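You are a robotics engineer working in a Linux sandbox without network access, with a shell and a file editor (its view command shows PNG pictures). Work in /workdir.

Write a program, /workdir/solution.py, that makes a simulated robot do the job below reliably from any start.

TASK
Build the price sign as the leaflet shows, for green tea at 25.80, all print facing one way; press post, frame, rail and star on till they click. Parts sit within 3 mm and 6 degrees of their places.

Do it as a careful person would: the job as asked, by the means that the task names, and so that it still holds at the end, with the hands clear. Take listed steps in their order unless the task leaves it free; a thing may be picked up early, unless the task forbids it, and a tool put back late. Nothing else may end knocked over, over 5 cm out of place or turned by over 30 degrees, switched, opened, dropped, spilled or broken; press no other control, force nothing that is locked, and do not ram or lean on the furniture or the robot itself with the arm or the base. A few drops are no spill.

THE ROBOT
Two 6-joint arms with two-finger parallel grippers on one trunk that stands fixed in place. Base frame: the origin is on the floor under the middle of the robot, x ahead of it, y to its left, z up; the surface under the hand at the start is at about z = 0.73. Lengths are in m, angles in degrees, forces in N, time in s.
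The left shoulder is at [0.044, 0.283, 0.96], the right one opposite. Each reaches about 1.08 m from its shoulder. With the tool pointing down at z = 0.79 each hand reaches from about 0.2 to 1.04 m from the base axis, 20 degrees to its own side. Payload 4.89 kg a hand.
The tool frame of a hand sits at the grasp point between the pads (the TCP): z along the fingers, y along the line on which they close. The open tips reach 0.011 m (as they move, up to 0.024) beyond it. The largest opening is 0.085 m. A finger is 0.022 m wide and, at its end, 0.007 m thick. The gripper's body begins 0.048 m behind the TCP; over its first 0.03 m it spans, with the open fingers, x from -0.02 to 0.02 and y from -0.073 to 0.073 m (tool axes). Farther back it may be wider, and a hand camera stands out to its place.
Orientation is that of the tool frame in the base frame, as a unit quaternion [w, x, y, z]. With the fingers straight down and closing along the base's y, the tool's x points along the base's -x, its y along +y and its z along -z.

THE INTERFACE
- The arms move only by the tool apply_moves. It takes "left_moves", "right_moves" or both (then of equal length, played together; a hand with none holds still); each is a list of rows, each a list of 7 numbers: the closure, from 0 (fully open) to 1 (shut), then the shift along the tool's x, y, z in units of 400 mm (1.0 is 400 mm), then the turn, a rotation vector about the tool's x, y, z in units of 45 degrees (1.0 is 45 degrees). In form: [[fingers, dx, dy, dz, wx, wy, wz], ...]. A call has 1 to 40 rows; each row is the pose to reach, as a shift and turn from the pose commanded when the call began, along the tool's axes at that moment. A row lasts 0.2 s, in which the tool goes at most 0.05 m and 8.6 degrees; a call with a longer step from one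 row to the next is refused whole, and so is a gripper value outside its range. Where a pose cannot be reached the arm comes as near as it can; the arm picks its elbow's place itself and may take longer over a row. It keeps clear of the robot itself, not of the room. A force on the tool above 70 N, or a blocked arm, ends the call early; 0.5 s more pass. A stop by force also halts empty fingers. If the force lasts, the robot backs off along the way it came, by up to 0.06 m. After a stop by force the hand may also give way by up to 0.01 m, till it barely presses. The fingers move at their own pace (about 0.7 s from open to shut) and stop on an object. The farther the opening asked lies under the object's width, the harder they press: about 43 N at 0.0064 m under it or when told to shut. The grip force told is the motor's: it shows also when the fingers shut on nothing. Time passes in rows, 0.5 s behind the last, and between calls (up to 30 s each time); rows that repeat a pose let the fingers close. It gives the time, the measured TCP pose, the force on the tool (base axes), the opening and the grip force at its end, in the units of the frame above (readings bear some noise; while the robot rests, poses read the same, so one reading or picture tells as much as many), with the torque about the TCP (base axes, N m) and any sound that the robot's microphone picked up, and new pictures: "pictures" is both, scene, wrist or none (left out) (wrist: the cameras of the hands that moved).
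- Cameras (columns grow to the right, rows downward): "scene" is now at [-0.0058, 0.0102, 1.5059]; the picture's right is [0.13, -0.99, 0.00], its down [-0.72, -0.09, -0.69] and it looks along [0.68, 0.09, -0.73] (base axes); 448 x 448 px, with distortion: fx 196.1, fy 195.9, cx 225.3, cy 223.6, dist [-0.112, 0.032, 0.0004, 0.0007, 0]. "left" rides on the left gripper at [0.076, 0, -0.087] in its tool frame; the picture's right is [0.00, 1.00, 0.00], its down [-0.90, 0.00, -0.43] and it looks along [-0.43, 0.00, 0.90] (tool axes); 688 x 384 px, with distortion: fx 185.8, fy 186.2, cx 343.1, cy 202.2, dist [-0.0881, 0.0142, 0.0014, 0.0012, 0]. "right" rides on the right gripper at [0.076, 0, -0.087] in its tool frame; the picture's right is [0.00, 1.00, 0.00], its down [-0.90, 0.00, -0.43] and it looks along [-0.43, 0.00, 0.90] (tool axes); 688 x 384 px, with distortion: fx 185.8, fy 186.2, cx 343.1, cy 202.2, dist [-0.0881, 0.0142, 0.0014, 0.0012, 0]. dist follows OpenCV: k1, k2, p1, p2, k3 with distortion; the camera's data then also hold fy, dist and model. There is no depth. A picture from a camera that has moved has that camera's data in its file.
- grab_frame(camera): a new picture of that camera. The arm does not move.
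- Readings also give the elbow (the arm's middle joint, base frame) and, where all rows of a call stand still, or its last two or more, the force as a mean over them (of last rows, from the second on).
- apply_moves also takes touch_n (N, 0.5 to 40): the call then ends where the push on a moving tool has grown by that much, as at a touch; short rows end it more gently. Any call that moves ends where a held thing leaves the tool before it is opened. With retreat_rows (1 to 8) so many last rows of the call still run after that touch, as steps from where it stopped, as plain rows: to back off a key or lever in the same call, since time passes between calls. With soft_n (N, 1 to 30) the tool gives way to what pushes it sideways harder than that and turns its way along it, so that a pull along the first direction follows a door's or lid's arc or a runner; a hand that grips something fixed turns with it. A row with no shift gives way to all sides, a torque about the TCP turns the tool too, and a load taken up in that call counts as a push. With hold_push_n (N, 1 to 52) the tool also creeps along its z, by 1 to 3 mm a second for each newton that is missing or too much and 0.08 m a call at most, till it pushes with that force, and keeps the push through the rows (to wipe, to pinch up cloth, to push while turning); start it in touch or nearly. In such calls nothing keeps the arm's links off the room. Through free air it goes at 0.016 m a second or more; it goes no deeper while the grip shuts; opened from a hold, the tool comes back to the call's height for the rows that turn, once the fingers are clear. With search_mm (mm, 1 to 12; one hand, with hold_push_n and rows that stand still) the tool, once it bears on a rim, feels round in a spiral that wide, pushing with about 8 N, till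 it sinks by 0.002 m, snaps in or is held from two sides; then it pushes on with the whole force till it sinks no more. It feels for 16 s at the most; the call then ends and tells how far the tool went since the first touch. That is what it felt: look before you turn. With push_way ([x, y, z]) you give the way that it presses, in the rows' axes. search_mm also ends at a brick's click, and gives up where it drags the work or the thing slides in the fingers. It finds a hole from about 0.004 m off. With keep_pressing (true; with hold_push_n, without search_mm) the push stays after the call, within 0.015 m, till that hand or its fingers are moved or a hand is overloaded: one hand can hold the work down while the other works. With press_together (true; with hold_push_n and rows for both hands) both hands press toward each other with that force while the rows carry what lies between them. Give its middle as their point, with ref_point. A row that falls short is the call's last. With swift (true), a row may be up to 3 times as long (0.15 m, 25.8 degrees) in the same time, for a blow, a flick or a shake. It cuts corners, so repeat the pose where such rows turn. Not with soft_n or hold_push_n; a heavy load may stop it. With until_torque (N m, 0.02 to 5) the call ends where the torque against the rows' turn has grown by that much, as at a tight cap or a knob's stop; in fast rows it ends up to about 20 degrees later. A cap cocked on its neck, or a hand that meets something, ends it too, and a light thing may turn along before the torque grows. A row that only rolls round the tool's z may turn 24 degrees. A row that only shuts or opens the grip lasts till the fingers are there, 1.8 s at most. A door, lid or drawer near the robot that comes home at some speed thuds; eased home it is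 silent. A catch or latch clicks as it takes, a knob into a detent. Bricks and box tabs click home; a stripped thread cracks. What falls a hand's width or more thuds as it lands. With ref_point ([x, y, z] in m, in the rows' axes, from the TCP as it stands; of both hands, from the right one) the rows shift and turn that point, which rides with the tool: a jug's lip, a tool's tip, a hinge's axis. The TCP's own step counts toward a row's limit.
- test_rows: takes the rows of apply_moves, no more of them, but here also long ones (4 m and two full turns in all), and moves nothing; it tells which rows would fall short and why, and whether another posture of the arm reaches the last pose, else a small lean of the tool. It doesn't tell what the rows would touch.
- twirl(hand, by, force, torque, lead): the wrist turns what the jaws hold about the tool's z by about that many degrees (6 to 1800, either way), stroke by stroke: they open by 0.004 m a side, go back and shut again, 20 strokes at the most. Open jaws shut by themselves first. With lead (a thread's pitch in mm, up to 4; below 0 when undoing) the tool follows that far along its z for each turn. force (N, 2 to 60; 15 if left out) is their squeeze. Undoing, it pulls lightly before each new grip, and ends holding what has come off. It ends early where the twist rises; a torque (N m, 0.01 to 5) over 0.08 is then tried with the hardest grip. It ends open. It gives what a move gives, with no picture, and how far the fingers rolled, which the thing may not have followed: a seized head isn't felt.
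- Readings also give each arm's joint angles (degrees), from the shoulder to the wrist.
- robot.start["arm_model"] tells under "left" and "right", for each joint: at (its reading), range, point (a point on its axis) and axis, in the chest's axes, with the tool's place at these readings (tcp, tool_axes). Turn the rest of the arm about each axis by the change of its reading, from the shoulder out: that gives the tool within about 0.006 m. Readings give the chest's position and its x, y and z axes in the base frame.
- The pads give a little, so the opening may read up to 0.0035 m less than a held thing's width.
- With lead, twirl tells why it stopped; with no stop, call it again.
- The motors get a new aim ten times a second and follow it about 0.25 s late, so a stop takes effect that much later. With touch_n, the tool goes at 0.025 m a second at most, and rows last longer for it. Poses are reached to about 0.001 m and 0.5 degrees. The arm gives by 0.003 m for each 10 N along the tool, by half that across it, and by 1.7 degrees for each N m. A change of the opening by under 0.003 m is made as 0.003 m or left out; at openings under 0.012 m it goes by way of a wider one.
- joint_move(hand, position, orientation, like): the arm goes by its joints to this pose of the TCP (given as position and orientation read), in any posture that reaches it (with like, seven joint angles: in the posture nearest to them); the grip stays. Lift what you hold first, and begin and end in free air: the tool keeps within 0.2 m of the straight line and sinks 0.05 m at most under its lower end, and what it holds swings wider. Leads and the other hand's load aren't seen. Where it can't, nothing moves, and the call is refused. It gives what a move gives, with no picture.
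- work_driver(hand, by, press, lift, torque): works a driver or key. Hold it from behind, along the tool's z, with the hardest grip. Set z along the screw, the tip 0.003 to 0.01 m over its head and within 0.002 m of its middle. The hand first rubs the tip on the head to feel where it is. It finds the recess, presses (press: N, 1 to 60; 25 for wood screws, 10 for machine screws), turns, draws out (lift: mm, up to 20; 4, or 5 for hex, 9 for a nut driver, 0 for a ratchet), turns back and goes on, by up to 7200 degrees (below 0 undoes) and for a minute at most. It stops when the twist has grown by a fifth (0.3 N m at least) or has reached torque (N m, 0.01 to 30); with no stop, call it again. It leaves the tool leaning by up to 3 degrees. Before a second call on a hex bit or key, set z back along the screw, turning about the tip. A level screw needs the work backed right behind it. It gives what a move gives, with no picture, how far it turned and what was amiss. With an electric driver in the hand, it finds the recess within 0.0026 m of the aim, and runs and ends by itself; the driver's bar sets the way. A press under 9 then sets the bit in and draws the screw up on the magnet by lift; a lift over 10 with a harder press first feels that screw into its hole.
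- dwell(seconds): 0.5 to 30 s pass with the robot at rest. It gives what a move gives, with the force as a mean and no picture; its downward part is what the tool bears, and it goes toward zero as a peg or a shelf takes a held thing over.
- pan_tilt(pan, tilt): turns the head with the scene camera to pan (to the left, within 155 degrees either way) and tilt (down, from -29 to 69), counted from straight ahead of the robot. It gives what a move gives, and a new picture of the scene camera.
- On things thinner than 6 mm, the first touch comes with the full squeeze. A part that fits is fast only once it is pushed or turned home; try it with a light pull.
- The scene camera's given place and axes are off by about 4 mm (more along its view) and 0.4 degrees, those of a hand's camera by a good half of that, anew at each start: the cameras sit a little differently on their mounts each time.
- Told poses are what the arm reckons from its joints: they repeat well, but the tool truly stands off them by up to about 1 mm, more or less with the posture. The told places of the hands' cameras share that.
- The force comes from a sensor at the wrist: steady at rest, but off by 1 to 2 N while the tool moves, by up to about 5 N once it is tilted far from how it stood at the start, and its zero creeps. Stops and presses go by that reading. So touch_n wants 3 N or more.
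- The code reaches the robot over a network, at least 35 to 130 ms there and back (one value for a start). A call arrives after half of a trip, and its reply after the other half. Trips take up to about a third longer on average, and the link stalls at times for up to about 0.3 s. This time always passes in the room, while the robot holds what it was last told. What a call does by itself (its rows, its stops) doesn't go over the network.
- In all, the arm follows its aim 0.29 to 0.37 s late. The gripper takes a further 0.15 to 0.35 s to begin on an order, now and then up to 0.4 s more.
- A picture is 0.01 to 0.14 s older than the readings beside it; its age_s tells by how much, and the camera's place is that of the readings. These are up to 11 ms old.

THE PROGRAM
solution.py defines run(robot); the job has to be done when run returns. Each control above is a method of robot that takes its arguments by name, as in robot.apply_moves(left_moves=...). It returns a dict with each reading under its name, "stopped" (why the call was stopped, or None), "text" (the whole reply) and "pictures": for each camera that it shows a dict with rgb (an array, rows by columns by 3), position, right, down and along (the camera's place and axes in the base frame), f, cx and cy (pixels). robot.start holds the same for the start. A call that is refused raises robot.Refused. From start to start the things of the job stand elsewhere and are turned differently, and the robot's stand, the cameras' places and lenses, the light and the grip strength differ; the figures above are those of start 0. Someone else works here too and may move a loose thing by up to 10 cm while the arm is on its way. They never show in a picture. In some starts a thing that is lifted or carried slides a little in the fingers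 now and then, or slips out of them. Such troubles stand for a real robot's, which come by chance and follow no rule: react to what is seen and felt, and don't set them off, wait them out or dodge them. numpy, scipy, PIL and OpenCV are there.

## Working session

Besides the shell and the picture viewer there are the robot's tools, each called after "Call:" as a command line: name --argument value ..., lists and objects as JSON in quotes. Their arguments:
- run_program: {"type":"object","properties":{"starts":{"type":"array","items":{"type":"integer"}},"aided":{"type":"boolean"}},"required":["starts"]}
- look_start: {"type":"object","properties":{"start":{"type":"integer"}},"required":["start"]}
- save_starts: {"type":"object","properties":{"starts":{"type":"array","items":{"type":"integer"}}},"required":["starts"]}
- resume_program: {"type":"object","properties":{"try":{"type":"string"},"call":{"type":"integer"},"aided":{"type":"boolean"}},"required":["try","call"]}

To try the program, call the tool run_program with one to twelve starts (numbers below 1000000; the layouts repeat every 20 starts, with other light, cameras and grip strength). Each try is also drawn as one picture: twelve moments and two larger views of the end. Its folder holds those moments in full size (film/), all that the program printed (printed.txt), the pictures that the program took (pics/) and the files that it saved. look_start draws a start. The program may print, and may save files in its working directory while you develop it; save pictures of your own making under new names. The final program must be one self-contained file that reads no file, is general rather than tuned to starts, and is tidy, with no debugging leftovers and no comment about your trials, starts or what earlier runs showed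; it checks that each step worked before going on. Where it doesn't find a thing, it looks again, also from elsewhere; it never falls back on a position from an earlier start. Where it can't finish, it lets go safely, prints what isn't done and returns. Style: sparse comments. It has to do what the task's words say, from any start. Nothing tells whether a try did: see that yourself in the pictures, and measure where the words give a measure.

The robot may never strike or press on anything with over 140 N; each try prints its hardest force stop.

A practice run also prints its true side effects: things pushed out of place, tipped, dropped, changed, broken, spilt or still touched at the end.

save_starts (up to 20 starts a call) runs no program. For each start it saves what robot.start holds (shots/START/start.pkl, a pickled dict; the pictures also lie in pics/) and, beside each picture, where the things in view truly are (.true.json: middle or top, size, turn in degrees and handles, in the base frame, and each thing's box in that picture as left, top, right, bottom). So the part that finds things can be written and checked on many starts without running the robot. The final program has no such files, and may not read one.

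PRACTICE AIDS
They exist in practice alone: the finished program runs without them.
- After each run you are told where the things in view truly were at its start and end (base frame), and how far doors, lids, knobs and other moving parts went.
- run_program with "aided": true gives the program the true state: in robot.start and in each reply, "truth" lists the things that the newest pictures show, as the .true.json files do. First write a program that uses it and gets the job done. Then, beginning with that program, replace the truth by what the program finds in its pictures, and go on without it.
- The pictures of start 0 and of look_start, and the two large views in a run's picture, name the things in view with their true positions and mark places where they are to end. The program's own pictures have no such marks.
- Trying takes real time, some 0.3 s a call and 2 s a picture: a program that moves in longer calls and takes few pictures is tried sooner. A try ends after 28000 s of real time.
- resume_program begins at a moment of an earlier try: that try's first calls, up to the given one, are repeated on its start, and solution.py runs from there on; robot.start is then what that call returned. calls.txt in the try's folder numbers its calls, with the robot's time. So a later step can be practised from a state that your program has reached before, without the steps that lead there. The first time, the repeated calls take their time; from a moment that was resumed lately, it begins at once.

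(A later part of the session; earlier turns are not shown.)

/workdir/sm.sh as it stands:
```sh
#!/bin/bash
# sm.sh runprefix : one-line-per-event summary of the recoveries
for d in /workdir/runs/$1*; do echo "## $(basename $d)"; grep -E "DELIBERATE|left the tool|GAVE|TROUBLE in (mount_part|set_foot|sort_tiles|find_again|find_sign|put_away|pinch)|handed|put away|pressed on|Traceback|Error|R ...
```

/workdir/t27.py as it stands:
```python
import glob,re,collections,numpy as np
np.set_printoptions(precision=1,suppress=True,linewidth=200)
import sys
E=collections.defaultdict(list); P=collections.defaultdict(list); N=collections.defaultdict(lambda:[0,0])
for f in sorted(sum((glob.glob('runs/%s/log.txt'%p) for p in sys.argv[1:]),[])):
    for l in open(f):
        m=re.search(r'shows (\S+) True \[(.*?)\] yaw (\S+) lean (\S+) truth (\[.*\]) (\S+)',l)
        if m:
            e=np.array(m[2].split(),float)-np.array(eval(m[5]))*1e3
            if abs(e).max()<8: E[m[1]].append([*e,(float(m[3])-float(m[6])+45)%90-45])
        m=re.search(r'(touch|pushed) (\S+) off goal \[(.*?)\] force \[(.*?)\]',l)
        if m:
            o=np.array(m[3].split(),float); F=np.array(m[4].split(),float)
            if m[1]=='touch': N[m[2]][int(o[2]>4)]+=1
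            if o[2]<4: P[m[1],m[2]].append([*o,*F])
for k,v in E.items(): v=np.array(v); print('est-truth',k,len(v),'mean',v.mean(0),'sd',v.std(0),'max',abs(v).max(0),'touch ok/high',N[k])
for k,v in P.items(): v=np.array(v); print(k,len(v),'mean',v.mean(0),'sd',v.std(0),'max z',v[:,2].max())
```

```bash
cd /workdir && python3 t27.py '033*' ; bash sm.sh 033 | head -120; ls runs 2>/dev/null | tail -5; ls
```

```text
est-truth post 8 mean [ 0.1 -0.2  0.4 -0. ] sd [0.7 0.7 0.6 0.3] max [1.1 1.2 1.3 0.5] touch ok/high [8, 0]
est-truth frame 8 mean [-0.1  0.2  1.3 -0. ] sd [0.6 0.6 0.2 0.2] max [1.1 1.  1.5 0.4] touch ok/high [8, 0]
est-truth . 8 mean [-0.5 -0.1  2.1  0.2] sd [0.6 0.5 0.2 0.3] max [1.2 0.8 2.4 0.5] touch ok/high [8, 0]
est-truth 2 8 mean [-0.2 -0.2  2.3  0.1] sd [0.3 0.5 0.5 0.3] max [0.6 0.8 3.1 0.5] touch ok/high [8, 0]
est-truth 5 8 mean [-0.4  0.1  2.2  0. ] sd [0.9 0.6 0.4 0.4] max [2.1 0.8 2.9 0.6] touch ok/high [8, 0]
est-truth 8 8 mean [-0.4 -0.1  2.  -0. ] sd [0.5 0.4 0.4 0.4] max [1.2 0.9 2.6 0.6] touch ok/high [8, 0]
est-truth 0 8 mean [-0.4 -0.3  2.   0.1] sd [0.6 0.3 0.5 0.5] max [1.4 0.9 2.7 0.7] touch ok/high [8, 0]
est-truth yuan 8 mean [-0.6 -0.2  1.5  0.2] sd [0.6 0.6 0.5 0.4] max [1.4 1.2 2.1 0.7] touch ok/high [8, 0]
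est-truth card 8 mean [-0.5 -0.2  1.3 -0.1] sd [0.5 0.7 0.3 0.3] max [1.2 1.6 1.6 0.5] touch ok/high [8, 2]
est-truth rail 8 mean [-0.5  0.  -1.1 -0.4] sd [0.3 0.4 0.3 0.3] max [1.1 0.8 1.6 0.9] touch ok/high [8, 2]
est-truth star 8 mean [-0.5 -0.3  0.6 -0.2] sd [0.7 0.4 0.3 0.3] max [1.3 1.3 1.  0.7] touch ok/high [8, 0]
('touch', 'post') 8 mean [ 0.3 -0.   0.4  0.7 -1.   1. ] sd [0.4 0.2 0.4 1.6 0.9 1.3] max z 1.08
('pushed', 'post') 8 mean [ 0.8  0.1 -0.6 -0.2 -1.1 18. ] sd [0.5 0.2 0.5 2.  1.8 4.7] max z 0.28
('touch', 'frame') 8 mean [-0.  -0.1  1.9  0.1 -0.3 -0.9] sd [0.2 0.3 0.4 0.4 0.8 0.6] max z 2.59
('pushed', 'frame') 8 mean [ 0.  -0.7  0.5 -5.3  1.6 30.3] sd [0.4 0.5 0.4 1.4 2.2 6.7] max z 1.09
('touch', '.') 8 mean [ 0.2  0.  -0.4  0.3 -0.2  1.1] sd [0.2 0.2 0.4 0.5 0.4 0.7] max z 0.3
('touch', '2') 8 mean [-0.   0.1 -0.8  0.4 -0.1  1.1] sd [0.3 0.3 0.3 0.4 0.4 0.5] max z -0.12
('touch', '5') 8 mean [ 0.2 -0.   0.3  0.1 -0.   1.2] sd [0.3 0.2 1.4 0.2 0.6 0.7] max z 3.83
('touch', '8') 8 mean [-0.1  0.1 -0.2  0.1  0.1  0.7] sd [0.3 0.2 0.7 0.7 0.9 0.6] max z 1.09
('touch', '0') 8 mean [ 0.   0.1 -0.7  0.4 -0.3  0.9] sd [0.3 0.1 0.5 0.8 0.7 0.6] max z 0.05
('touch', 'yuan') 8 mean [ 0.2  0.1 -1.4  0.7 -0.1  1.1] sd [0.3 0.2 2.2 0.7 0.7 0.4] max z 0.29
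('touch', 'card') 8 mean [ 0.1  0.1 -0.5  0.3 -0.1  0.9] sd [0.3 0.2 0.6 0.5 0.6 0.5] max z 0.27
('touch', 'rail') 8 mean [0.1 0.  1.7 0.2 0.  0.6] sd [0.2 0.3 0.6 0.3 1.  0.8] max z 2.75
('pushed', 'rail') 8 mean [ 0.4 -0.3  0.5 -2.3  1.8 20.1] sd [ 0.3  0.3  0.3  1.9  1.4 10.6] max z 0.75
('touch', 'star') 8 mean [ 0.2  0.   1.1  0.2  0.1 -1. ] sd [0.4 0.3 0.7 1.  1.  1. ] max z 2.78
('pushed', 'star') 8 mean [ 0.2  0.1  0.9  0.  -0.   0.6] sd [0.3 0.4 0.3 1.  1.  5. ] max z 1.48
## 033_start75
[79] ho;[103] pressed on top post True;

## 033_start76
[79] ho;[346] search rail;

## 033_start77
[90] pressed on top post True;[204] SLIP;[247] ho;[360] SLIP;[384] SLIP;

## 033_start78
[79] ho;[92] ho;[116] pressed on top post True;[156] SLIP;[198] ho;[211] ho;[361] SLIP;[426] the star is not where it was;

## 033_start79
[252] the print of the yuan is not where it was;

## 033_start80

## 033_start83
[91] pressed on top post True;

## 033_start84
[66] the grip on the post missed [(0.085, 0.0403), (0.085, 0.0), (0.085, 0.04)];[66] the grip on the post missed;

033_start78
033_start79
033_start80
033_start83
033_start84
__pycache__
build.sh
cl17.npy
dbg.py
dev.py
drops.pkl
drops.py
ed.py
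fr.pkl
fronts.py
geo.py
lg.sh
lib0.py
lost.py
mkstate.py
mont.py
picmap.py
pics
posts.py
probe.py
pv.py
r7.sh
replay.py
runs
seg.sh
shots
showplan.py
sm.sh
solution.py
src
src_021
src_022
src_023
src_025
src_026
src_027
src_ctx5
src_ctx7
src_final
src_t
st.pkl
start0
t1.py
t10.py
t11.py
t12.py
t13.py
t14.py
t15.py
t16.py
t17.py
t18.py
t19.py
t2.py
t20.py
t21.py
t22.py
t23.py
t24.py
t25.py
t26.py
t27.py
t3.py
t4.py
t5.py
t6.py
t7.py
t8.py
t9.py
tab.py
v
view.py
```

```bash
cd /workdir && ls runs/033_start76; grep -n -i -E "touch|pushed|search|rail|star" runs/033_start76/printed.txt | cut -c1-220 | tail -50
```

```text
calls.txt
film
film.png
fits.pkl
log.txt
pics
printed.txt
solution.py
state_..pkl
state_0.pkl
state_2.pkl
state_5.pkl
state_8.pkl
state_card.pkl
state_end.pkl
state_frame.pkl
state_post.pkl
state_rail.pkl
state_star.pkl
state_yuan.pkl
views.pkl
```

```bash
cd /workdir && cat src/g_job.py
```

```text
# ---------------------------------------------------------------- the job

class Grip:
    """A way to hold a part: the tool's pose in the part's frame, and the width between the pads.
    It is given by the tips' deepest point (mm). With a roll the hand comes in askew, and the pads turn the part."""

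    def __init__(self, tips, width, tilt=0, flip=0, cost=0.0, axes=np.eye(4), roll=0):
        self.width, self.cost = width * MM, cost
        ends = mm(*tips) @ axes @ mm(z=11 * abs(np.sin(np.radians(tilt)))) @ turn("y", tilt) @ DOWN @ turn("z", 180 * flip)
        self.T = ends @ shift(z=-tip(self.width))
        self.approach = ends @ shift(z=-0.003) @ turn("x", roll) @ shift(z=0.003 - tip(self.width))


def make_grips():
    """The grips with which each part can be put in its place."""

    def family(tips, width, tilts=(0, 12, -12, 24, -24), cost=0.0, **more):
        return [Grip(tips, width, t, flip, cost + abs(t) / 20, **more) for t in tilts for flip in (0, 1)]

    grips = {"foot": family((0, 0, 16), 30.7) + family((0, 0, 16), 30.7, axes=turn("z", 90)),
             "post": [Grip((8 - 11 * np.cos(np.radians(t)), 0, 52 - 11 * np.sin(np.radians(t))), 20, -t, flip,
                           abs(t - 45) / 20 + 0.3 * (1 - flip)) for t in (45, 35, 55, 65) for flip in (0, 1)],
             "frame": family((0, 14, 68), 15.2),
             "card": family((0, 0, 38), 4),
             "rail": family((0, 0, 4), 23),
             "star": family((0, 0, 36), 6)}
    for roll in (8, -8, 15, -15):
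        grips["rail"] += family((0, 0, 4 + abs(roll) / 4), 23, (0,), abs(roll) / 12, roll=roll)
    for mark in PRICE:
        grips[mark] = [g for x in (0, 8, -8) if mark != "." or x == 0
                       for g in family((x, 0, 40), 6, (0, 10, -10), abs(x) / 20)]
    return {name: [g for g in grips[name] if fingers_fit(name, g, g.width + 0.02)] for name in grips}


def pinches(name, down=None):
    """All sorts of grips on a part, cheaper near its middle; if a way is given, those that point roughly along it."""
    thing, found = THINGS[name], []
    middle = np.average(thing.solid.c, axis=0, weights=thing.solid.h.prod(1)) / MM
    for c, h, jaws in zip(thing.holds.c / MM, thing.holds.h / MM, thing.jaws):
        for y, z in itertools.product(np.eye(3)[["xyz".index(a) for a in jaws]], np.r_[np.eye(3), -np.eye(3)]):
            x = np.cross(y, z)
            if not x.any() or h @ y > 39:
                continue
            span, depth = h @ abs(x), 2 * h @ abs(z)
            places = (middle - c) @ x + np.array([0, 15, -15, 30, -30, 55, -55, 95, -95])
            places = np.unique(np.r_[np.clip(places, 4 - span, span - 4), [span + 2, -span - 2] * int(span < 35)])
            for along, bite, tilt in itertools.product(places, (17, 10, 5.2, 3.3), (0, 25, -25, 50, -50)):
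                way = -z * np.cos(np.radians(tilt)) - x * np.sin(np.radians(tilt))
                if bite < depth + 4 and (down is None or way @ down > 0.45):
                    tips = c + along * x + (depth / 2 - bite) * z
                    brink = (along * np.sign(tilt) > span - 12 >= -4) + (abs(along) > span) + (h @ y > 35)
                    cost = np.linalg.norm(tips - middle) / 60 + 4 / min(bite, depth) + abs(tilt) / min(5 * bite, 50) + brink
                    found += [Grip(tips, 2 * h @ y, tilt, flip, cost, pose(R=np.c_[x, y, z])) for flip in (0, 1)]
    return found


def fingers_fit(name, grip, width):
    """Whether the fingers, this far open, pass a part on their way to a grip, and close on nothing else of it."""
    solid, opened = THINGS[name].solid, hand_boxes(width).skin(0.006)
    margin = min(0.0028, 0.4 * (width - grip.width))
    return (solid.distance(apply(grip.T, hand_boxes(grip.width + 0.002).skin(0.006))).min() > 0
            and all(solid.distance(apply(grip.approach @ shift(z=-d), opened)).min() > margin for d in (0, 0.02, 0.04)))


def room_between(first, width, second):
    """The gap that is left while one hand closes in for the second grip and the other, so wide, leaves the first.
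    There is none if they would have to face each other."""
    if first[:3, 2] @ second.approach[:3, 2] < -0.77:
        return 0.0
    leaving, coming = hand_boxes(width + 0.009), hand_boxes(min(second.width + 0.02, OPEN)).skin(0.009)
    return min(leaving.at(first @ shift(z=-a)).distance(apply(second.approach @ shift(z=-b), coming)).min()
               for a, b in ((0, 0), (0, 0.025), (0, 0.05), (0.025, 0), (0.05, 0)))


class Step:
    """Where a part goes on the first of its guides, how deep it goes in, whether it clicks, and how far aside it
    must be held so as not to hide its place."""

    def __init__(self, name, guides, place, depth, clicks=False, turns=(0,), aside=0):
        self.name, self.guides, self.depth, self.clicks, self.aside = name, guides, depth * MM, clicks, aside * MM
        self.places = [place @ turn("z", a) for a in turns]


def make_steps():
    tiles = [Step(mark, ["frame"], mm(x, -16, 24), 18.5) for mark, x in zip(PRICE, (TILE_EDGES[1:] + TILE_EDGES[:-1]) / 2)]
    return [Step("post", ["foot"], mm(z=12), 21, True, (0, 90, 180, 270)),
            Step("frame", ["foot", "post"], mm(z=72), 16, True),
            *sorted(tiles, key=lambda step: step.name != "."),
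            Step("card", ["frame"], mm(0, 14, 87.5), 58.5),
            Step("rail", ["frame"], mm(0, 14, 135.5), 11, True, (0, 180), aside=35),
            Step("star", ["frame", "rail"], mm(0, 14, 151.5), 12, True)]


GRIPS, STEPS = make_grips(), make_steps()
BACK_OFF = 0.05
ATTITUDES = Rotation.random(500, random_state=1).as_matrix()


class Handler(Bench):
    """Takes loose things, passes them from hand to hand and sets them down."""

    def opening(self, hand, name, grip):
        """The opening with which the hand can close in on a part, or None."""
        goal = self.poses[name] @ grip.approach
        if apply(goal, hand_boxes(grip.width).skin(1.0))[:, 2].min() < TABLE + 0.0003:
            return None
        if self.arms[hand].solve(raised(goal, 0.04)) is None or self.gauge(hand, grip.width, [name])(goal) < 0.0003:
            return None
        for spare in (0.02, 0.011, 0.006)[:3 if name in self.stray else 2]:
            width = min(grip.width + spare, OPEN)
            clearance = self.gauge(hand, width, [name])
            if (all(clearance(goal @ shift(z=-d)) > 0.0005 + d / 12 for d in (0.0, 0.015, 0.03, BACK_OFF))
                    and fingers_fit(name, grip, width)):
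                return width
        return None

    def delivers(self, hand, name, grip, width, targets, rise):
        """Whether the hand, with this grip, can lower a part to one of the targets from so far above and let go."""
        clearance = self.gauge(hand, width + 0.008, [name], loaded=False)
        return any(all(clearance(raised(goal, d)) > 0.001 for d in np.linspace(0, rise, 4))
                   and clearance(goal @ shift(z=-BACK_OFF)) > 0.001 for goal in (T @ grip for T in targets))

    def final_grips(self, hand, name, targets, rise):
        return [g for g in GRIPS[name] if self.delivers(hand, name, g.T, g.width, targets, rise)]

    def effort(self, hand, T, grip):
        """The cost of a grip on a part at T; grips like one that has missed cost more."""
        goal = T @ grip.approach
        missed = sum(np.linalg.norm(goal[:3, 3] - M[:3, 3]) < 0.025 and abs(goal[:3, 1] @ M[:3, 1]) > 0.8 for M in self.missed)
        return grip.cost + self.strain(hand, goal) + 1.5 * missed

    def plan(self, name, targets, rise):
        """The easiest hand, grip and opening for taking a part straight to one of the targets."""
        T = self.poses[name]
        options = [(self.effort(h, T, g) + self.strain(h, P @ g.T), h, g, P) for h in HANDS for g in GRIPS[name] for P in targets]
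        for _, hand, grip, target in cheapest(options):
            width = self.opening(hand, name, grip)
            if width and self.delivers(hand, name, grip.T, grip.width, [target], rise):
                return hand, grip, width
        return None

    def plan_any(self, name, targets, rise):
        """The easiest hand, grip and opening for picking a part up at all, best so that the other hand can take it."""
        T, grips = self.poses[name], pinches(name, -self.poses[name][2, :3])
        finals = {h: self.final_grips(h, name, targets, rise) for h in HANDS}
        flips = [F for F in (THINGS[name].flips if name in self.unread else [np.eye(4)]) if F[1, 1] > 0]
        plans = []
        for cost, hand, grip in cheapest([(self.effort(h, T, g), h, g) for h in HANDS for g in grips]):
            if len(plans) >= 25 or plans and cost > min(p[0] for p in plans):
                break
            width = self.opening(hand, name, grip)
            if width:
                onward = [any(room_between(F @ grip.T, grip.width, g) > 0.008 for g in finals[OTHER[hand]]) for F in flips]
                plans.append((cost + 2 * (1 - np.mean(onward)) + 0.01 / (width - grip.width), hand, grip, width))
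        return cheapest(plans)[0][1:] if plans else None

    def close_up(self, name, hand, again):
        """Looks at a part from near by: from its front if it stands in its place, else from several sides."""
        centre, T = self.middle(name), self.poses[name]
        distance = 0.17 + 0.5 * np.ptp(THINGS[name].skin, axis=0).max() / 2
        if name in self.stray or again:
            views = self.look_round(spaced(apply(T, THINGS[name].skin), 30), distance, 2, [name], again)
        else:
            outward = np.degrees(np.arctan2(centre[1] - 0.4 * SIDE[hand], centre[0]))
            facing = outward + wrap(2 * (np.degrees(np.arctan2(T[1, 1], T[0, 1])) - outward)) / 2 * (abs(T[2, 1]) < 0.7)
            yaws = sorted(facing + np.arange(-60, 61, 20), key=lambda a: abs(a - facing) + 0.7 * abs(a - outward))
            self.fingers(hand, OPEN)
            views = self.glance(hand, self.vantage(hand, centre, distance, yaws, 38))
        spread = leeway(5, 5, 4, 6, 6, 6) if name in self.stray else leeway(5, 5, 3, 2, 2, 4)
        found = [(self.refit(name, views, spread), self.poses[name])]
        for y in (0, 14) if name == "frame" else ():
            found += [(self.refit(name, views, start=T @ mm(y=y) @ turn("z", 180) @ mm(y=-y)) - 0.05, self.poses[name])]
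        quality, self.poses[name] = max(found, key=lambda f: f[0])
        if not quality > 0:
            self.mistaken.append((name, centre))
            raise Trouble(f"the {name} is not where it was")
        if name in self.unread:
            self.read_print(name, views)
        elif name == "rail":
            self.poses[name] = tab_side(self.poses[name], views, self.standing([name]))
        elif name in FRONTS and not again and print_match(name, self.poses[name], views[0], self.standing([name])) < -0.06:
            raise Trouble(f"the print of the {name} is not where it was")
        elif name in GLYPHS:
            scores = np.max([digit_scores(view, self.poses[name]) for view in views], axis=0)
            if scores.max() > max(scores[list(GLYPHS).index(name)] + 0.05, 0.6):
                raise Trouble(f"another tile stands in the place of the {name}")
        self.home[name] = self.poses[name]
        return views

    def pinch(self, name, hand, grip, width):
        """Closes in on a part and grips it. For one that lies flat the bevelled tips must go right down."""
        goal, fallen = self.poses[name] @ grip.approach, name in self.stray and not self.holder(name)
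        self.line(hand, goal @ shift(z=-BACK_OFF + 0.01))
        self.line(hand, goal @ shift(z=0.002 * fallen), 0.005, touch_n=6)
        if apart(self.tool[hand], goal)[0] < 0.003:
            self.fingers(hand, 0.0)
            if -0.004 - 0.06 * grip.width < self.width[hand] - grip.width < 0.003 and self.width[hand] > EMPTY:
                self.held[hand] = (name, grip.T @ twist(untwist(inv(goal) @ self.tool[hand]) * [1, 0, 1, 0, 1, 0]))
                return
            self.fingers(hand, width)
        self.line(hand, goal @ shift(z=-BACK_OFF))
        self.missed += [goal] * fallen
        raise Trouble(f"the grip on the {name} missed")

    def pushes(self, name):
        """Free pushes on a part, first those that leave the most room round it: the tips' start and their shift."""
        points, others, found = apply(self.poses[name], THINGS[name].skin), self.standing([name]), []
        flat = np.c_[points[:, :2], np.full(len(points), TABLE + 0.004)]
        least = min(others.distance(points).min(), 0) - 0.002
        for yaw, aside, length in itertools.product(range(0, 360, 15), (0, 0.03, -0.03), (0.025, 0.05, 0.1, 0.15)):
            lane = shift(*points.mean(0)[:2]) @ turn("z", yaw) @ shift(y=aside)
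            met = [p for p in apply(inv(lane), points) if abs(p[1]) < 0.011]
            way = lane[:3, 0] * length
            inside = np.all(np.abs((flat + way)[:, :2] - self.area.mean(1)) < np.ptp(self.area, axis=1) / 2 - 0.01)
            if met and inside and all(others.distance(points + s * way).min() > least for s in (0.25, 0.5, 0.75, 1)):
                x, _, z = min(met, key=lambda p: p[0])
                room = np.minimum(others.distance(flat + way), 0.04)
                found.append((0.1 * (length + abs(aside)) - room.min() - room.mean(),
                              lane @ shift(x - 0.018, 0, max(z - 0.008, TABLE + 0.001)), lane[:3, 0] * (length + 0.007)))
        return [push[1:] for push in cheapest(found)]

    def nudge(self, name):
        """Pushes a fallen part that cannot be pinched toward open table, with the shut fingers."""
        gauges = {h: (self.gauge(h, 0.0), self.gauge(h, 0.0, [name])) for h in HANDS}
        for (start, way), tilt, hand, yaw in itertools.product(self.pushes(name), (0, 30, -30), HANDS, (0, 90, 180, 270)):
            T = start @ turn("z", yaw) @ mm(z=abs(tilt) / 5) @ turn("y", tilt) @ DOWN @ shift(z=-tip(0))
            (whole, rest), back = gauges[hand], shift(z=-BACK_OFF)
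            if (all(whole(P) > 0.0005 for P in between(T, T @ back, 0.02, 5) + [T])
                    and all(rest(shift(*s * way) @ P) > 0.0005 for s in (0.25, 0.5, 0.75, 1) for P in (T, T @ back))):
                self.fingers(hand, 0.0)
                self.travel(hand, T @ back)
                self.line(hand, T, 0.005, touch_n=6)
                self.line(hand, shift(*way) @ self.tool[hand], 0.005, touch_n=8)
                self.line(hand, self.tool[hand] @ back)
                return

    def pick_up(self, name, targets, rise, again):
        plan = self.plan(name, targets, rise)
        views = self.close_up(name, plan[0] if plan else self.nearest_hand(name), again)
        plan = self.plan(name, targets, rise) or self.plan_any(name, targets, rise)
        if not plan or again == 4 and name in self.stray:
            if again and name in self.stray:
                self.nudge(name)
            raise Trouble(f"no way to take the {name}")
        hand, grip, width = plan
        self.fingers(hand, width)
< truncated lines 249-366 >
...(grip, self.width[hand], g)
        options = [(g.cost - 100 * min(gap(g), 0.02), g) for g in self.final_grips(other, name, targets, rise) if gap(g) > 0.005]
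        grips = [g for _, g in cheapest(options)]
        if not grips:
            finals = self.final_grips(hand, name, targets, rise)
            grips = list(itertools.islice((g for g in sorted(pinches(name), key=lambda g: g.cost)
                                           if gap(g) > 0.008 and fingers_fit(name, g, min(g.width + 0.02, OPEN))
                                           and any(room_between(g.T, g.width, f) > 0.008 for f in finals)), 4))
        grips = [g for g in grips if g.width == grips[0].width][:8]
        width = min(grips[0].width + 0.02, OPEN) if grips else OPEN
        k = self.meet(hand, [g.approach for g in grips], width)
        if k is None:
            raise Trouble(f"the other hand cannot take the {name}")
        grip = grips[k]
        self.travel(other, self.carried(hand) @ grip.approach @ shift(z=-2 * BACK_OFF))
        views = [self.look(hand), self.look(other)]
        self.measure(hand, views)
        self.line(other, self.carried(hand) @ grip.approach @ shift(z=-BACK_OFF), 0.015)
        self.measure(hand, views + [self.look(other)])
        self.pinch(name, other, grip, width)
        self.let_go(hand)
        self.park(hand)
        return other

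    def fetch(self, name, targets, rise, again):
        """Gets a part into a hand that can bring it to one of the targets."""
        hand = self.holder(name) or self.pick_up(name, targets, rise, again)
        for _ in range(4):
            if name in self.unread:
                self.show_print(hand, again)
            grip = self.held[hand][1]
            if (name not in self.unread and any(close(g.T, grip, 0.02, 20) for g in GRIPS[name])
                    and self.delivers(hand, name, grip, self.width[hand], targets, rise)):
                return hand
            hand = self.hand_over(hand, targets, rise)
        raise Trouble(f"no good grip on the {name}")


class Job(Handler):
    """Puts the sign together."""

    def site(self):
        """A free place for the sign, where both hands reach it and see its two faces."""
        others = self.standing(["foot"])
        room = Boxes.spans([(-130, 130, -75, 75, 20, 100)]).skin(0.02)
        places = [shift(x, y, TABLE) @ turn("z", 180) for x in np.arange(max(self.area[0, 0] + 0.13, 0.38), 0.6, 0.01)
                  for y in np.arange(-0.1, 0.16, 0.01)]
        return max(places, key=lambda T: min(others.distance(apply(T, room)).min(), 0.07)
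                   - 0.1 * abs(T[1, 3] - 0.02) - 0.1 * abs(T[0, 3] - 0.45))

    def set_foot(self, again):
        site = self.site()
        if self.holder("foot") or not close(self.poses["foot"], site, 0.02, 10):
            self.set_down(self.fetch("foot", [site], 0.04, again), site)
        for hand in HANDS:
            self.fingers(hand, OPEN)
            if not self.calibrate(hand):
                raise Trouble("the foot is not where it was")
            self.park(hand)
        self.built.append("foot")

    def find_sign(self):
        name = "frame" if "frame" in self.built else "foot"
        before, centre, views = self.poses[name], self.middle(name), []
        for again in range(2):
            views += self.look_about(centre, self.built, again)
            T = self.search(name, views, centre[:2, None] + [-0.15, 0.15], [before],
                            stances=[shift(z=before[2, 3] - TABLE)], skip=self.built)
            if T is not None:
                for part in self.built:
                    self.poses[part] = T @ inv(before) @ self.poses[part]
                return
        raise Trouble("the sign is lost")

    def witness(self, hand, target, beside, again):
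        """Puts the free hand where its camera sees the sign, along the line on which the other hand closes."""
        easy = -60 * SIDE[hand]
        self.fingers(hand, OPEN)
        along = easy + wrap(2 * (heading(beside @ turn("z", 90)) - easy)) / 2
        yaws = np.roll(sorted(along + np.arange(-60, 61, 20), key=lambda a: abs(a - along) + 0.5 * abs(a - easy))[:5], -again)
        for pitch in (60, 45):
            if self.reaches(hand, self.vantage(hand, target, 0.25, yaws, pitch, beside)):
                return
        raise Trouble("no view of the sign")

    def aligner(self, step, hand):
        """A function that measures the held part and the sign together, with both hands' cameras, and tells
        whether the part showed."""
        sign, grip = {name: self.poses[name] for name in self.built}, self.held[hand][1]
        pivot = pose(self.middle(step.guides[0]))
        pads = shift(z=tip(self.width[hand]) - 0.008)
        moved = lambda x: pivot @ twist(x[:6]) @ inv(pivot)
        slid = lambda x: pads @ twist(x[6:12]) @ inv(pads) @ inv(grip)
        level = 0.2 if step.guides[0] == "foot" else 0.7
        spread = np.r_[leeway(3, 3, 1.5, level, level, 2), leeway(4, 0.5, 8, 0.5, 4, 0.5), leeway(1, 1, 2, 0.15, 0.15, 0.15)]
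        last, count = np.zeros(18), 1 + len(step.guides)
        merit = lambda x, quality: mean(quality[::count]) + 0.3 * mean(quality) - np.abs(x - last)[[8, 10]] @ (2, 0.2)
        slides = [(down, 0) for down in (5, 10, 15, 20, -6)] + [(0, s * a) for a in (7, 15, 24, 35) for s in (1, -1)]

        def align():
            own, other = self.look(hand), self.look(OTHER[hand])
            tool, items = self.tool[hand], []
            for view, camera in ((own, lambda x: inv(own.T)), (other, lambda x: inv(other.T @ twist(x[12:])))):
                items.append((view, THINGS[step.name].shape, lambda x, c=camera: c(x) @ tool @ slid(x)))
                items += [(view, THINGS[n].shape, lambda x, c=camera, T=sign[n]: c(x) @ moved(x) @ T) for n in step.guides]
            others = self.standing(step.guides, True)
            x, quality = adjust(items, spread, others, 10.0, last.copy())
            for down, tilt in slides:
                if not quality[::count].min() > 0.75:
                    guess = np.r_[x[:6], leeway(0, 0, down, 0, tilt, 0), x[12:]]
                    found = adjust(items, np.maximum(spread, np.abs(guess) / 2), others, 6.0, guess)
                    x, quality = max((x, quality), found, key=lambda f: merit(*f))
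            part, *guides = quality[count:]
            if not np.nanmax(guides + [0]) > SEEN:
                raise SignMoved("the sign is not where it was")
            if not part > SEEN:
                x[6:12] = last[6:12]
            last[:] = x
            self.poses.update({name: moved(x) @ T for name, T in sign.items()})
            self.held[hand] = (step.name, inv(slid(x)))
            if abs(x[10]) > np.radians(12):
                raise Trouble(f"the {step.name} has turned in the hand")
            return part > SEEN

        return align

    def clicked(self):
        return any("snap" in sound or "click" in sound for sound in self.heard)

    def push(self, hand, force, **options):
        self.follow(hand, [self.tool[hand]] * 4, hold_push_n=force, push_way=(-self.tool[hand][2, :3]).tolist(), **options)

    def press_home(self, hand, forces):
        """Pushes harder and harder till it clicks."""
        height = self.tool[hand][2, 3]
        for force in forces:
            if not self.clicked() and self.tool[hand][2, 3] > height - 0.005:
                self.push(hand, force)

    def insert(self, step, hand, again):
        """Lowers the held part into its place and lets go of it there."""
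        name, guide = step.name, step.guides[0]
        place = min(step.places, key=lambda P: self.strain(hand, self.poses[guide] @ P @ self.held[hand][1]))
        seat = lambda: self.poses[guide] @ place
        above = lambda height: raised(seat() @ self.held[hand][1], height)
        short = lambda: self.tool[hand][2, 3] - above(0)[2, 3]
        top = max(apply(self.poses[n], THINGS[n].skin)[:, 2].max() for n in self.built)
        self.travel(hand, above(max(step.depth, top - seat()[2, 3]) + 0.02))
        target = apply(raised(seat(), step.depth + 0.01), THINGS[name].skin.mean(0))
        self.witness(OTHER[hand], target, above(step.depth / 2), again)
        aside = pose(step.aside * np.r_[unit((target - self.tool[OTHER[hand]][:3, 3])[:2]), 0.3])
        align = self.aligner(step, hand)
        seen = align()
        self.heard.clear()
        for attempt in range(3):
            for _ in range(3):
                hover = step.depth + (0.006 if seen else 0.02)
                self.line(hand, aside @ above(max(short(), hover)), 0.01)
                self.line(hand, aside @ above(hover), 0.02)
                before, seen_before, seen = above(0), seen, align()
                if seen == seen_before and close(before, above(0), 0.002, 1.5):
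                    break
            if not seen and not again:
                raise Trouble(f"the {name} does not show in the hand")
            self.settle(hand, above(step.depth + (0.004 if seen else 0.018)))
            touched = self.line(hand, above(-0.01), 0.003, touch_n=6)
            self.note("touch", step, hand, above(0))  # dev
            if touched and short() > 0.004 and attempt:
                self.push(hand, 10, search_mm=3 + attempt)
                touched = short() > -0.004
                self.note("search", step, hand, above(0))  # dev
            if touched and short() < 0.004:
                if step.clicks:
                    self.press_home(hand, (15, 22) if name == "post" else (15, 22, 32, 42))
                    self.note("pushed", step, hand, above(0))  # dev
                if self.clicked() or not step.clicks or name == "post" or attempt == 2:
                    break
            self.line(hand, raised(self.tool[hand], step.depth + 0.006 - min(short(), step.depth)), 0.006)
        else:
            raise Trouble(f"the {name} does not go in")
        self.let_go(hand)
        self.poses[name] = self.poses[guide] @ step.places[0]

    def press_on_top(self, name):
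        """Presses a part that sits in its place home, with the shut fingers."""
        top = self.poses[name] @ (mm(0, 14, 87) if name == "frame" else shift(z=THINGS[name].skin[:, 2].max()))
        options = [(h, top @ DOWN @ shift(z=-tip(0)) @ turn("z", a)) for h in HANDS for a in (0, 90, 180, 270)]
        options = [(h, T) for h, T in options if self.gauge(h, 0.0)(raised(T, 0.01)) > 0.002]
        if options:
            hand, T = min(options, key=lambda o: self.strain(*o))
            self.fingers(hand, 0.0)
            self.travel(hand, raised(T, 0.02))
            if self.line(hand, raised(T, -0.005), 0.003, touch_n=6):
                self.press_home(hand, (25, 35, 45, 52))
            self.line(hand, raised(T, 0.04))

    def shows(self, name, view):
        """Whether a picture shows a part in its place on the sign."""
        quality = fit(THINGS[name].shape, self.poses[name], [view], leeway(1, 1, 1, 2, 2, 1),
                      self.standing([name], True), 4.0, False)[1]
        return not quality[0] < SEEN

    def seats(self, name):
        return [self.poses[step.guides[0]] @ place for step in STEPS if step.name == name for place in step.places]

    def mount_part(self, step, again):
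        name, targets = step.name, self.seats(step.name)
        seated = lambda: not self.holder(name) and any(close(self.poses[name], T, 0.004, 6) for T in targets)
        if seated():
            self.close_up(name, self.nearest_hand(name), again + 1)
        stayed = seated()
        if not stayed:
            hand = self.fetch(name, targets, step.depth + 0.02, again)
            self.insert(step, hand, again)
            if not self.shows(name, self.look(OTHER[hand])):
                raise Trouble(f"the {name} did not stay in its place")
        if step.clicks and not self.clicked():
            self.press_on_top(name)
            if not self.clicked() and not (stayed and again > 2):
                raise Trouble(f"the {name} did not click")
            self.doubts += [f"no click was heard from the {name}"] * (not self.clicked())
        self.built.append(name)

    def persist(self, name, action):
        """Tries a step several times, each time finding anew what was not where it should be."""
        lost, failures = None, 0
        for _ in range(16):
            try:
                if isinstance(lost, SignMoved):
                    self.find_sign()
                elif self.holder(name) and failures == 3:
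                    self.stray.add(name)
                    self.put_away(self.holder(name))
                if lost and not self.holder(name):
                    self.find_again(name, failures, self.seats(name))
                return action(failures)
            except (Trouble, self.robot.Refused) as trouble:
                lost, failures = trouble, 0 if isinstance(trouble, Dropped) else failures + 1
                if failures > 6:
                    break
        raise Trouble(lost)

    def sort_tiles(self, again):
        if not self.read_tiles(again):
            raise Trouble("the tiles cannot be read")

    def prepare(self):
        self.survey()
        self.persist("foot", self.set_foot)
        self.persist("full rack", self.sort_tiles)

    def build(self):
        self.prepare()
        for step in STEPS:
            self.heard.clear()
            self.persist(step.name, lambda again: self.mount_part(step, again))
        self.inspect()

    def inspect(self):
        """Looks the finished sign over from its front."""
        frame, views = self.poses["frame"], []
        hand, yaw = "left" if frame[1, 1] < 0 else "right", heading(frame) + 90
        self.park(OTHER[hand])
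        self.fingers(hand, OPEN)
        for x in (-60, 60):
            views += self.glance(hand, self.vantage(hand, apply(frame, (x * MM, 0, 0.11)), 0.2, yaw + np.array([0, 20, -20]), 60))
        items = [(v, THINGS["frame"].shape, lambda x, v=v: inv(v.T) @ frame @ twist(x)) for v in views]
        x = adjust(items, leeway(3, 3, 2, 1, 1, 2), self.standing(["frame"], True))[0]
        for name in FRONTS:
            T = frame @ twist(x) @ inv(frame) @ self.poses[name]
            self.note2(name, T, views)  # dev
            if name in GLYPHS:
                right = any(digit_scores(v, T).argmax() == list(GLYPHS).index(name) for v in views)
            else:
                right = any(print_match(name, T, v, self.standing([name], True)) > 0 for v in views)
            if not right:
                self.doubts.append(f"the print of the {name} was not seen on the sign's front")

    def clear_hands(self):
        for loaded, hand in itertools.product((True, False), HANDS):
            try:
                if loaded and self.held[hand]:
                    self.put_away(hand, [self.home[self.held[hand][0]]])
                elif not loaded:
                    self.park(hand)
            except (Trouble, self.robot.Refused) as trouble:
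                self.doubts.append(str(trouble))
```

```bash
cd /workdir && grep -n -i -E "rail|star" runs/033_start76/log.txt | cut -c1-260 | tail -40; sed -n 325,375p runs/033_start76/calls.txt | cut -c1-200
```

```text
347:[370]   fit star@106:0.54 [ 1.1  0.   0.  -0.  -0.  -0.3]
348:[370] refit star 0.54 [ 695.7 -250.5  772.5] yaw -90.1 lean 0.0 truth [0.695, -0.25, 0.772] -90.0
349:[373]   fit star@107:0.66 [-0.8  0.4  0.3  0.1  0.3 -0.1]
350:[373]   fit star@106:0.66 star@107:0.66 [-0.7  0.   0.8 -0.1  0.  -0.1]
351:[373]   fit star@106:0.61 star@107:0.66 [ 0.1  0.1  0.3 -0.  -0.   0. ]
352:[373] refit star 0.63 [ 695.1 -250.4  772.8] yaw -90.2 lean 0.0 truth [0.695, -0.25, 0.772] -90.0
353:[376] took star right cost 0.00 open 26 width 6.0 [-0.5 -0.1 -0.1]
354:[383]   fit star@108:0.59 frame@108:0.50 rail@108:0.62 star@109:0.75 frame@109:0.69 rail@109:0.82 [-0.1 -0.5  0.3 -0.2  0.   0.4] [ 1.2 -0.1 -0.4 -0.2 -0.4 -0. ] [-0.5  0.3  0.6 -0.  -0.1 -0.1]
355:[383]   fit star@108:0.58 frame@108:0.52 rail@108:0.63 star@109:0.75 frame@109:0.69 rail@109:0.82 [-0.1 -0.4  0.3 -0.1  0.   0.4] [ 1.2 -0.1 -0.3 -0.2 -0.5 -0. ] [-0.5  0.3  0.6 -0.  -0.1 -0.1]
356:[383]   fit star@108:0.60 frame@108:0.52 rail@108:0.63 star@109:0.73 frame@109:0.69 rail@109:0.82 [-0.1 -0.4  0.3 -0.1  0.   0.4] [ 1.3 -0.1 -0.3 -0.1 -0.5 -0. ] [-0.5  0.3  0.6 -0.  -0.1 -0.1]
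357:[383]   fit star@108:0.57 frame@108:0.51 rail@108:0.62 star@109:0.42 frame@109:0.69 rail@109:0.82 [-0.1 -0.3  0.3 -0.1 -0.   0.4] [ 0.9 -0.1  1.6 -0.1  0.7 -0.1] [-0.5  0.2  0.4 -0.  -0.1 -0.1]
358:[383]   fit star@108:0.52 frame@108:0.51 rail@108:0.62 star@109:0.10 frame@109:0.69 rail@109:0.82 [-0.1 -0.5  0.4 -0.1  0.   0.4] [-0.6 -0.1  7.9 -0.3  1.3 -0.1] [-0.5  0.3  0.6 -0.  -0.1 -0.1]
359:[383]   fit star@108:0.59 frame@108:0.51 rail@108:0.63 star@109:0.75 frame@109:0.69 rail@109:0.82 [-0.1 -0.5  0.3 -0.1  0.   0.4] [ 1.3 -0.1 -0.3 -0.1 -0.4 -0. ] [-0.5  0.3  0.6 -0.  -0.1 -0.1]
360:[383]   fit star@108:0.58 frame@108:0.51 rail@108:0.63 star@109:0.75 frame@109:0.69 rail@109:0.82 [-0.1 -0.4  0.4 -0.1  0.   0.4] [ 1.3 -0.1 -0.3 -0.2 -0.5 -0. ] [-0.5  0.3  0.6 -0.  -0.1 -0.1]
361:[383]   fit star@108:0.60 frame@108:0.51 rail@108:0.62 star@109:0.75 frame@109:0.69 rail@109:0.82 [-0.1 -0.4  0.3 -0.1  0.   0.4] [ 1.3 -0.1 -0.3 -0.1 -0.4  0. ] [-0.5  0.3  0.6 -0.  -0.1 -0.1]
362:[383]   fit star@108:0.56 frame@108:0.51 rail@108:0.63 star@109:0.75 frame@109:0.69 rail@109:0.82 [-0.1 -0.4  0.4 -0.1  0.   0.4] [ 1.2 -0.1 -0.3 -0.2 -0.5 -0. ] [-0.5  0.2  0.6 -0.  -0.1 -0.1]
363:[383]   fit star@108:0.61 frame@108:0.52 rail@108:0.62 star@109:0.73 frame@109:0.69 rail@109:0.82 [-0.1 -0.4  0.3 -0.1  0.   0.4] [ 1.2 -0.1 -0.3 -0.2 -0.5 -0. ] [-0.5  0.3  0.6 -0.  -0.1 -0.1]
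364:[383]   fit star@108:0.37 frame@108:0.51 rail@108:0.63 star@109:0.25 frame@109:0.69 rail@109:0.82 [-0.2 -0.5  0.3 -0.1  0.   0.4] [-0.3 -0.1  0.1 -0.2 18.  -0. ] [-0.6  0.2  0.7 -0.  -0.1 -0.1]
365:[383]   fit star@108:0.52 frame@108:0.52 rail@108:0.63 star@109:0.24 frame@109:0.69 rail@109:0.82 [-0.2 -0.4  0.3 -0.1  0.   0.4] [  1.7  -0.2   0.2  -0.1 -18.9  -0. ] [-0.6  0.2  0.6 -0.  -0.1 -0.1]
366:[383]   fit star@108:0.35 frame@108:0.52 rail@108:0.63 star@109:0.27 frame@109:0.69 rail@109:0.82 [-0.1 -0.4  0.3 -0.1  0.   0.4] [ 0.2 -0.1  0.2 -0.2 18.4 -0. ] [-0.6  0.2  0.6 -0.  -0.1 -0.1]
367:[383]   fit star@108:0.54 frame@108:0.52 rail@108:0.63 star@109:0.27 frame@109:0.69 rail@109:0.82 [-0.2 -0.4  0.3 -0.1  0.   0.4] [  1.5  -0.2   0.1  -0.1 -19.1  -0.1] [-0.6  0.2  0.6 -0.  -0.1 -0.1]
368:[387]   fit star@110:0.64 frame@110:0.55 rail@110:0.66 star@111:0.76 frame@111:0.72 rail@111:0.86 [-0.1 -0.3  0.4 -0.1  0.1  0.4] [ 1.2 -0.2 -0.8 -0.2 -0.4 -0. ] [-0.5  0.3  0.5 -0.  -0.1 -0.1]
369:[387]   fit star@110:0.65 frame@110:0.55 rail@110:0.67 star@111:0.77 frame@111:0.72 rail@111:0.86 [-0.1 -0.2  0.4 -0.1  0.1  0.4] [ 1.1 -0.2 -0.8 -0.2 -0.4 -0. ] [-0.5  0.3  0.5 -0.  -0.1 -0.1]
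370:[387]   fit star@110:0.65 frame@110:0.55 rail@110:0.67 star@111:0.76 frame@111:0.72 rail@111:0.86 [-0.1 -0.3  0.4 -0.1  0.1  0.4] [ 1.1 -0.2 -0.8 -0.2 -0.4 -0. ] [-0.5  0.3  0.5 -0.  -0.1 -0.1]
371:[387]   fit star@110:0.66 frame@110:0.55 rail@110:0.67 star@111:0.61 frame@111:0.72 rail@111:0.88 [-0.1 -0.2  0.4 -0.1  0.1  0.4] [ 1.1 -0.2 -0.6 -0.2 -0.3 -0. ] [-0.5  0.3  0.4 -0.  -0.1 -0.1]
372:[387]   fit star@110:0.63 frame@110:0.55 rail@110:0.67 star@111:0.12 frame@111:0.72 rail@111:0.88 [-0.1 -0.3  0.4 -0.1  0.1  0.4] [ 0.4 -0.2  3.8 -0.2  0.5 -0. ] [-0.5  0.3  0.5 -0.  -0.1 -0.1]
373:[387]   fit star@110:0.64 frame@110:0.55 rail@110:0.67 star@111:0.77 frame@111:0.72 rail@111:0.85 [-0.1 -0.2  0.4 -0.1  0.1  0.4] [ 1.2 -0.2 -0.7 -0.2 -0.4 -0. ] [-0.5  0.3  0.5 -0.  -0.1 -0.1]
374:[387]   fit star@110:0.64 frame@110:0.55 rail@110:0.67 star@111:0.76 frame@111:0.72 rail@111:0.85 [-0.1 -0.2  0.4 -0.1  0.1  0.4] [ 1.1 -0.2 -0.8 -0.2 -0.4 -0. ] [-0.4  0.3  0.5 -0.  -0.1 -0.1]
375:[387]   fit star@110:0.65 frame@110:0.55 rail@110:0.66 star@111:0.77 frame@111:0.72 rail@111:0.85 [-0.1 -0.2  0.4 -0.1  0.1  0.4] [ 1.1 -0.2 -0.8 -0.2 -0.4 -0. ] [-0.5  0.3  0.5 -0.  -0.1 -0.1]
376:[387]   fit star@110:0.62 frame@110:0.55 rail@110:0.67 star@111:0.76 frame@111:0.72 rail@111:0.85 [-0.1 -0.2  0.4 -0.1  0.1  0.4] [ 1.2 -0.2 -0.7 -0.2 -0.5 -0. ] [-0.5  0.3  0.5 -0.  -0.1 -0.1]
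377:[387]   fit star@110:0.68 frame@110:0.55 rail@110:0.67 star@111:0.74 frame@111:0.72 rail@111:0.85 [-0.1 -0.2  0.4 -0.1  0.1  0.4] [ 1.1 -0.2 -0.7 -0.2 -0.4  0. ] [-0.5  0.3  0.4 -0.  -0.1 -0.1]
378:[387]   fit star@110:0.43 frame@110:0.55 rail@110:0.67 star@111:0.24 frame@111:0.72 rail@111:0.84 [-0.1 -0.3  0.4 -0.1  0.1  0.4] [ 0.2 -0.1 -0.3 -0.2 17.6 -0. ] [-0.5  0.2  0.6 -0.  -0.1 -0.1]
379:[387]   fit star@110:0.54 frame@110:0.56 rail@110:0.67 star@111:0.22 frame@111:0.72 rail@111:0.84 [-0.1 -0.3  0.4 -0.1  0.1  0.4] [  0.3  -0.3  -0.1  -0.1 -16.3   0. ] [-0.5  0.3  0.6 -0.  -0.1 -0.1]
380:[387]   fit star@110:0.40 frame@110:0.55 rail@110:0.66 star@111:0.26 frame@111:0.72 rail@111:0.83 [-0.1 -0.2  0.4 -0.1  0.1  0.4] [ 0.8 -0.1  0.2 -0.2 18.9 -0. ] [-0.5  0.2  0.5 -0.  -0.1 -0.1]
381:[387]   fit star@110:0.61 frame@110:0.55 rail@110:0.67 star@111:0.27 frame@111:0.72 rail@111:0.84 [-0.1 -0.3  0.4 -0.1  0.1  0.4] [  2.   -0.3  -0.5  -0.1 -18.6  -0. ] [-0.5  0.3  0.5 -0.  -0.1 -0.1]
383:[391] touch star off goal [0.4  0.02 0.52] force [-1.1  1.2 -2.2] width 6.0 True
384:[391] pushed star off goal [0.4  0.02 0.52] force [-1.1  1.2 -2.2] width 6.0 True
385:[394]   fit star@112:0.85 [ 0.5 -0.1  0.  -0.8 -0.  -0. ]
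386:[394] shows star True [448.2   8.5 987.3] yaw 175.8 lean 0.2 truth [0.449, 0.009, 0.987] 176.0
395:[399] final star [0.68, 0.63]
325 540.0 s apply_moves
326 540.9 s apply_moves
327 541.0 s grab_frame
328 541.2 s grab_frame
329 543.4 s apply_moves
330 544.3 s apply_moves
331 544.4 s grab_frame
332 544.5 s grab_frame
333 546.9 s apply_moves
334 547.8 s apply_moves
335 548.7 s apply_moves
336 550.8 s apply_moves
337 552.1 s apply_moves
338 553.6 s apply_moves
339 554.5 s apply_moves
340 554.6 s grab_frame
341 554.8 s grab_frame
342 557.1 s apply_moves
343 558.0 s apply_moves
344 558.9 s apply_moves
345 560.7 s apply_moves
346 578.0 s apply_moves
347 579.1 s apply_moves
348 580.7 s apply_moves
349 581.6 s apply_moves
350 581.7 s grab_frame
351 581.8 s grab_frame
352 583.1 s apply_moves
353 584.0 s apply_moves
354 584.1 s grab_frame
355 584.3 s grab_frame
356 586.5 s apply_moves
357 587.4 s apply_moves
358 587.5 s grab_frame
359 587.6 s grab_frame
360 589.8 s apply_moves
361 590.7 s apply_moves
362 591.6 s apply_moves
363 593.7 s apply_moves
364 595.2 s apply_moves
365 596.8 s apply_moves
366 598.9 s apply_moves
367 600.5 s apply_moves
368 600.6 s grab_frame
369 604.6 s apply_moves
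370 604.7 s grab_frame
371 606.5 s apply_moves
372 610.2 s apply_moves
373 610.3 s grab_frame
374 611.3 s apply_moves
375 613.8 s apply_moves
```

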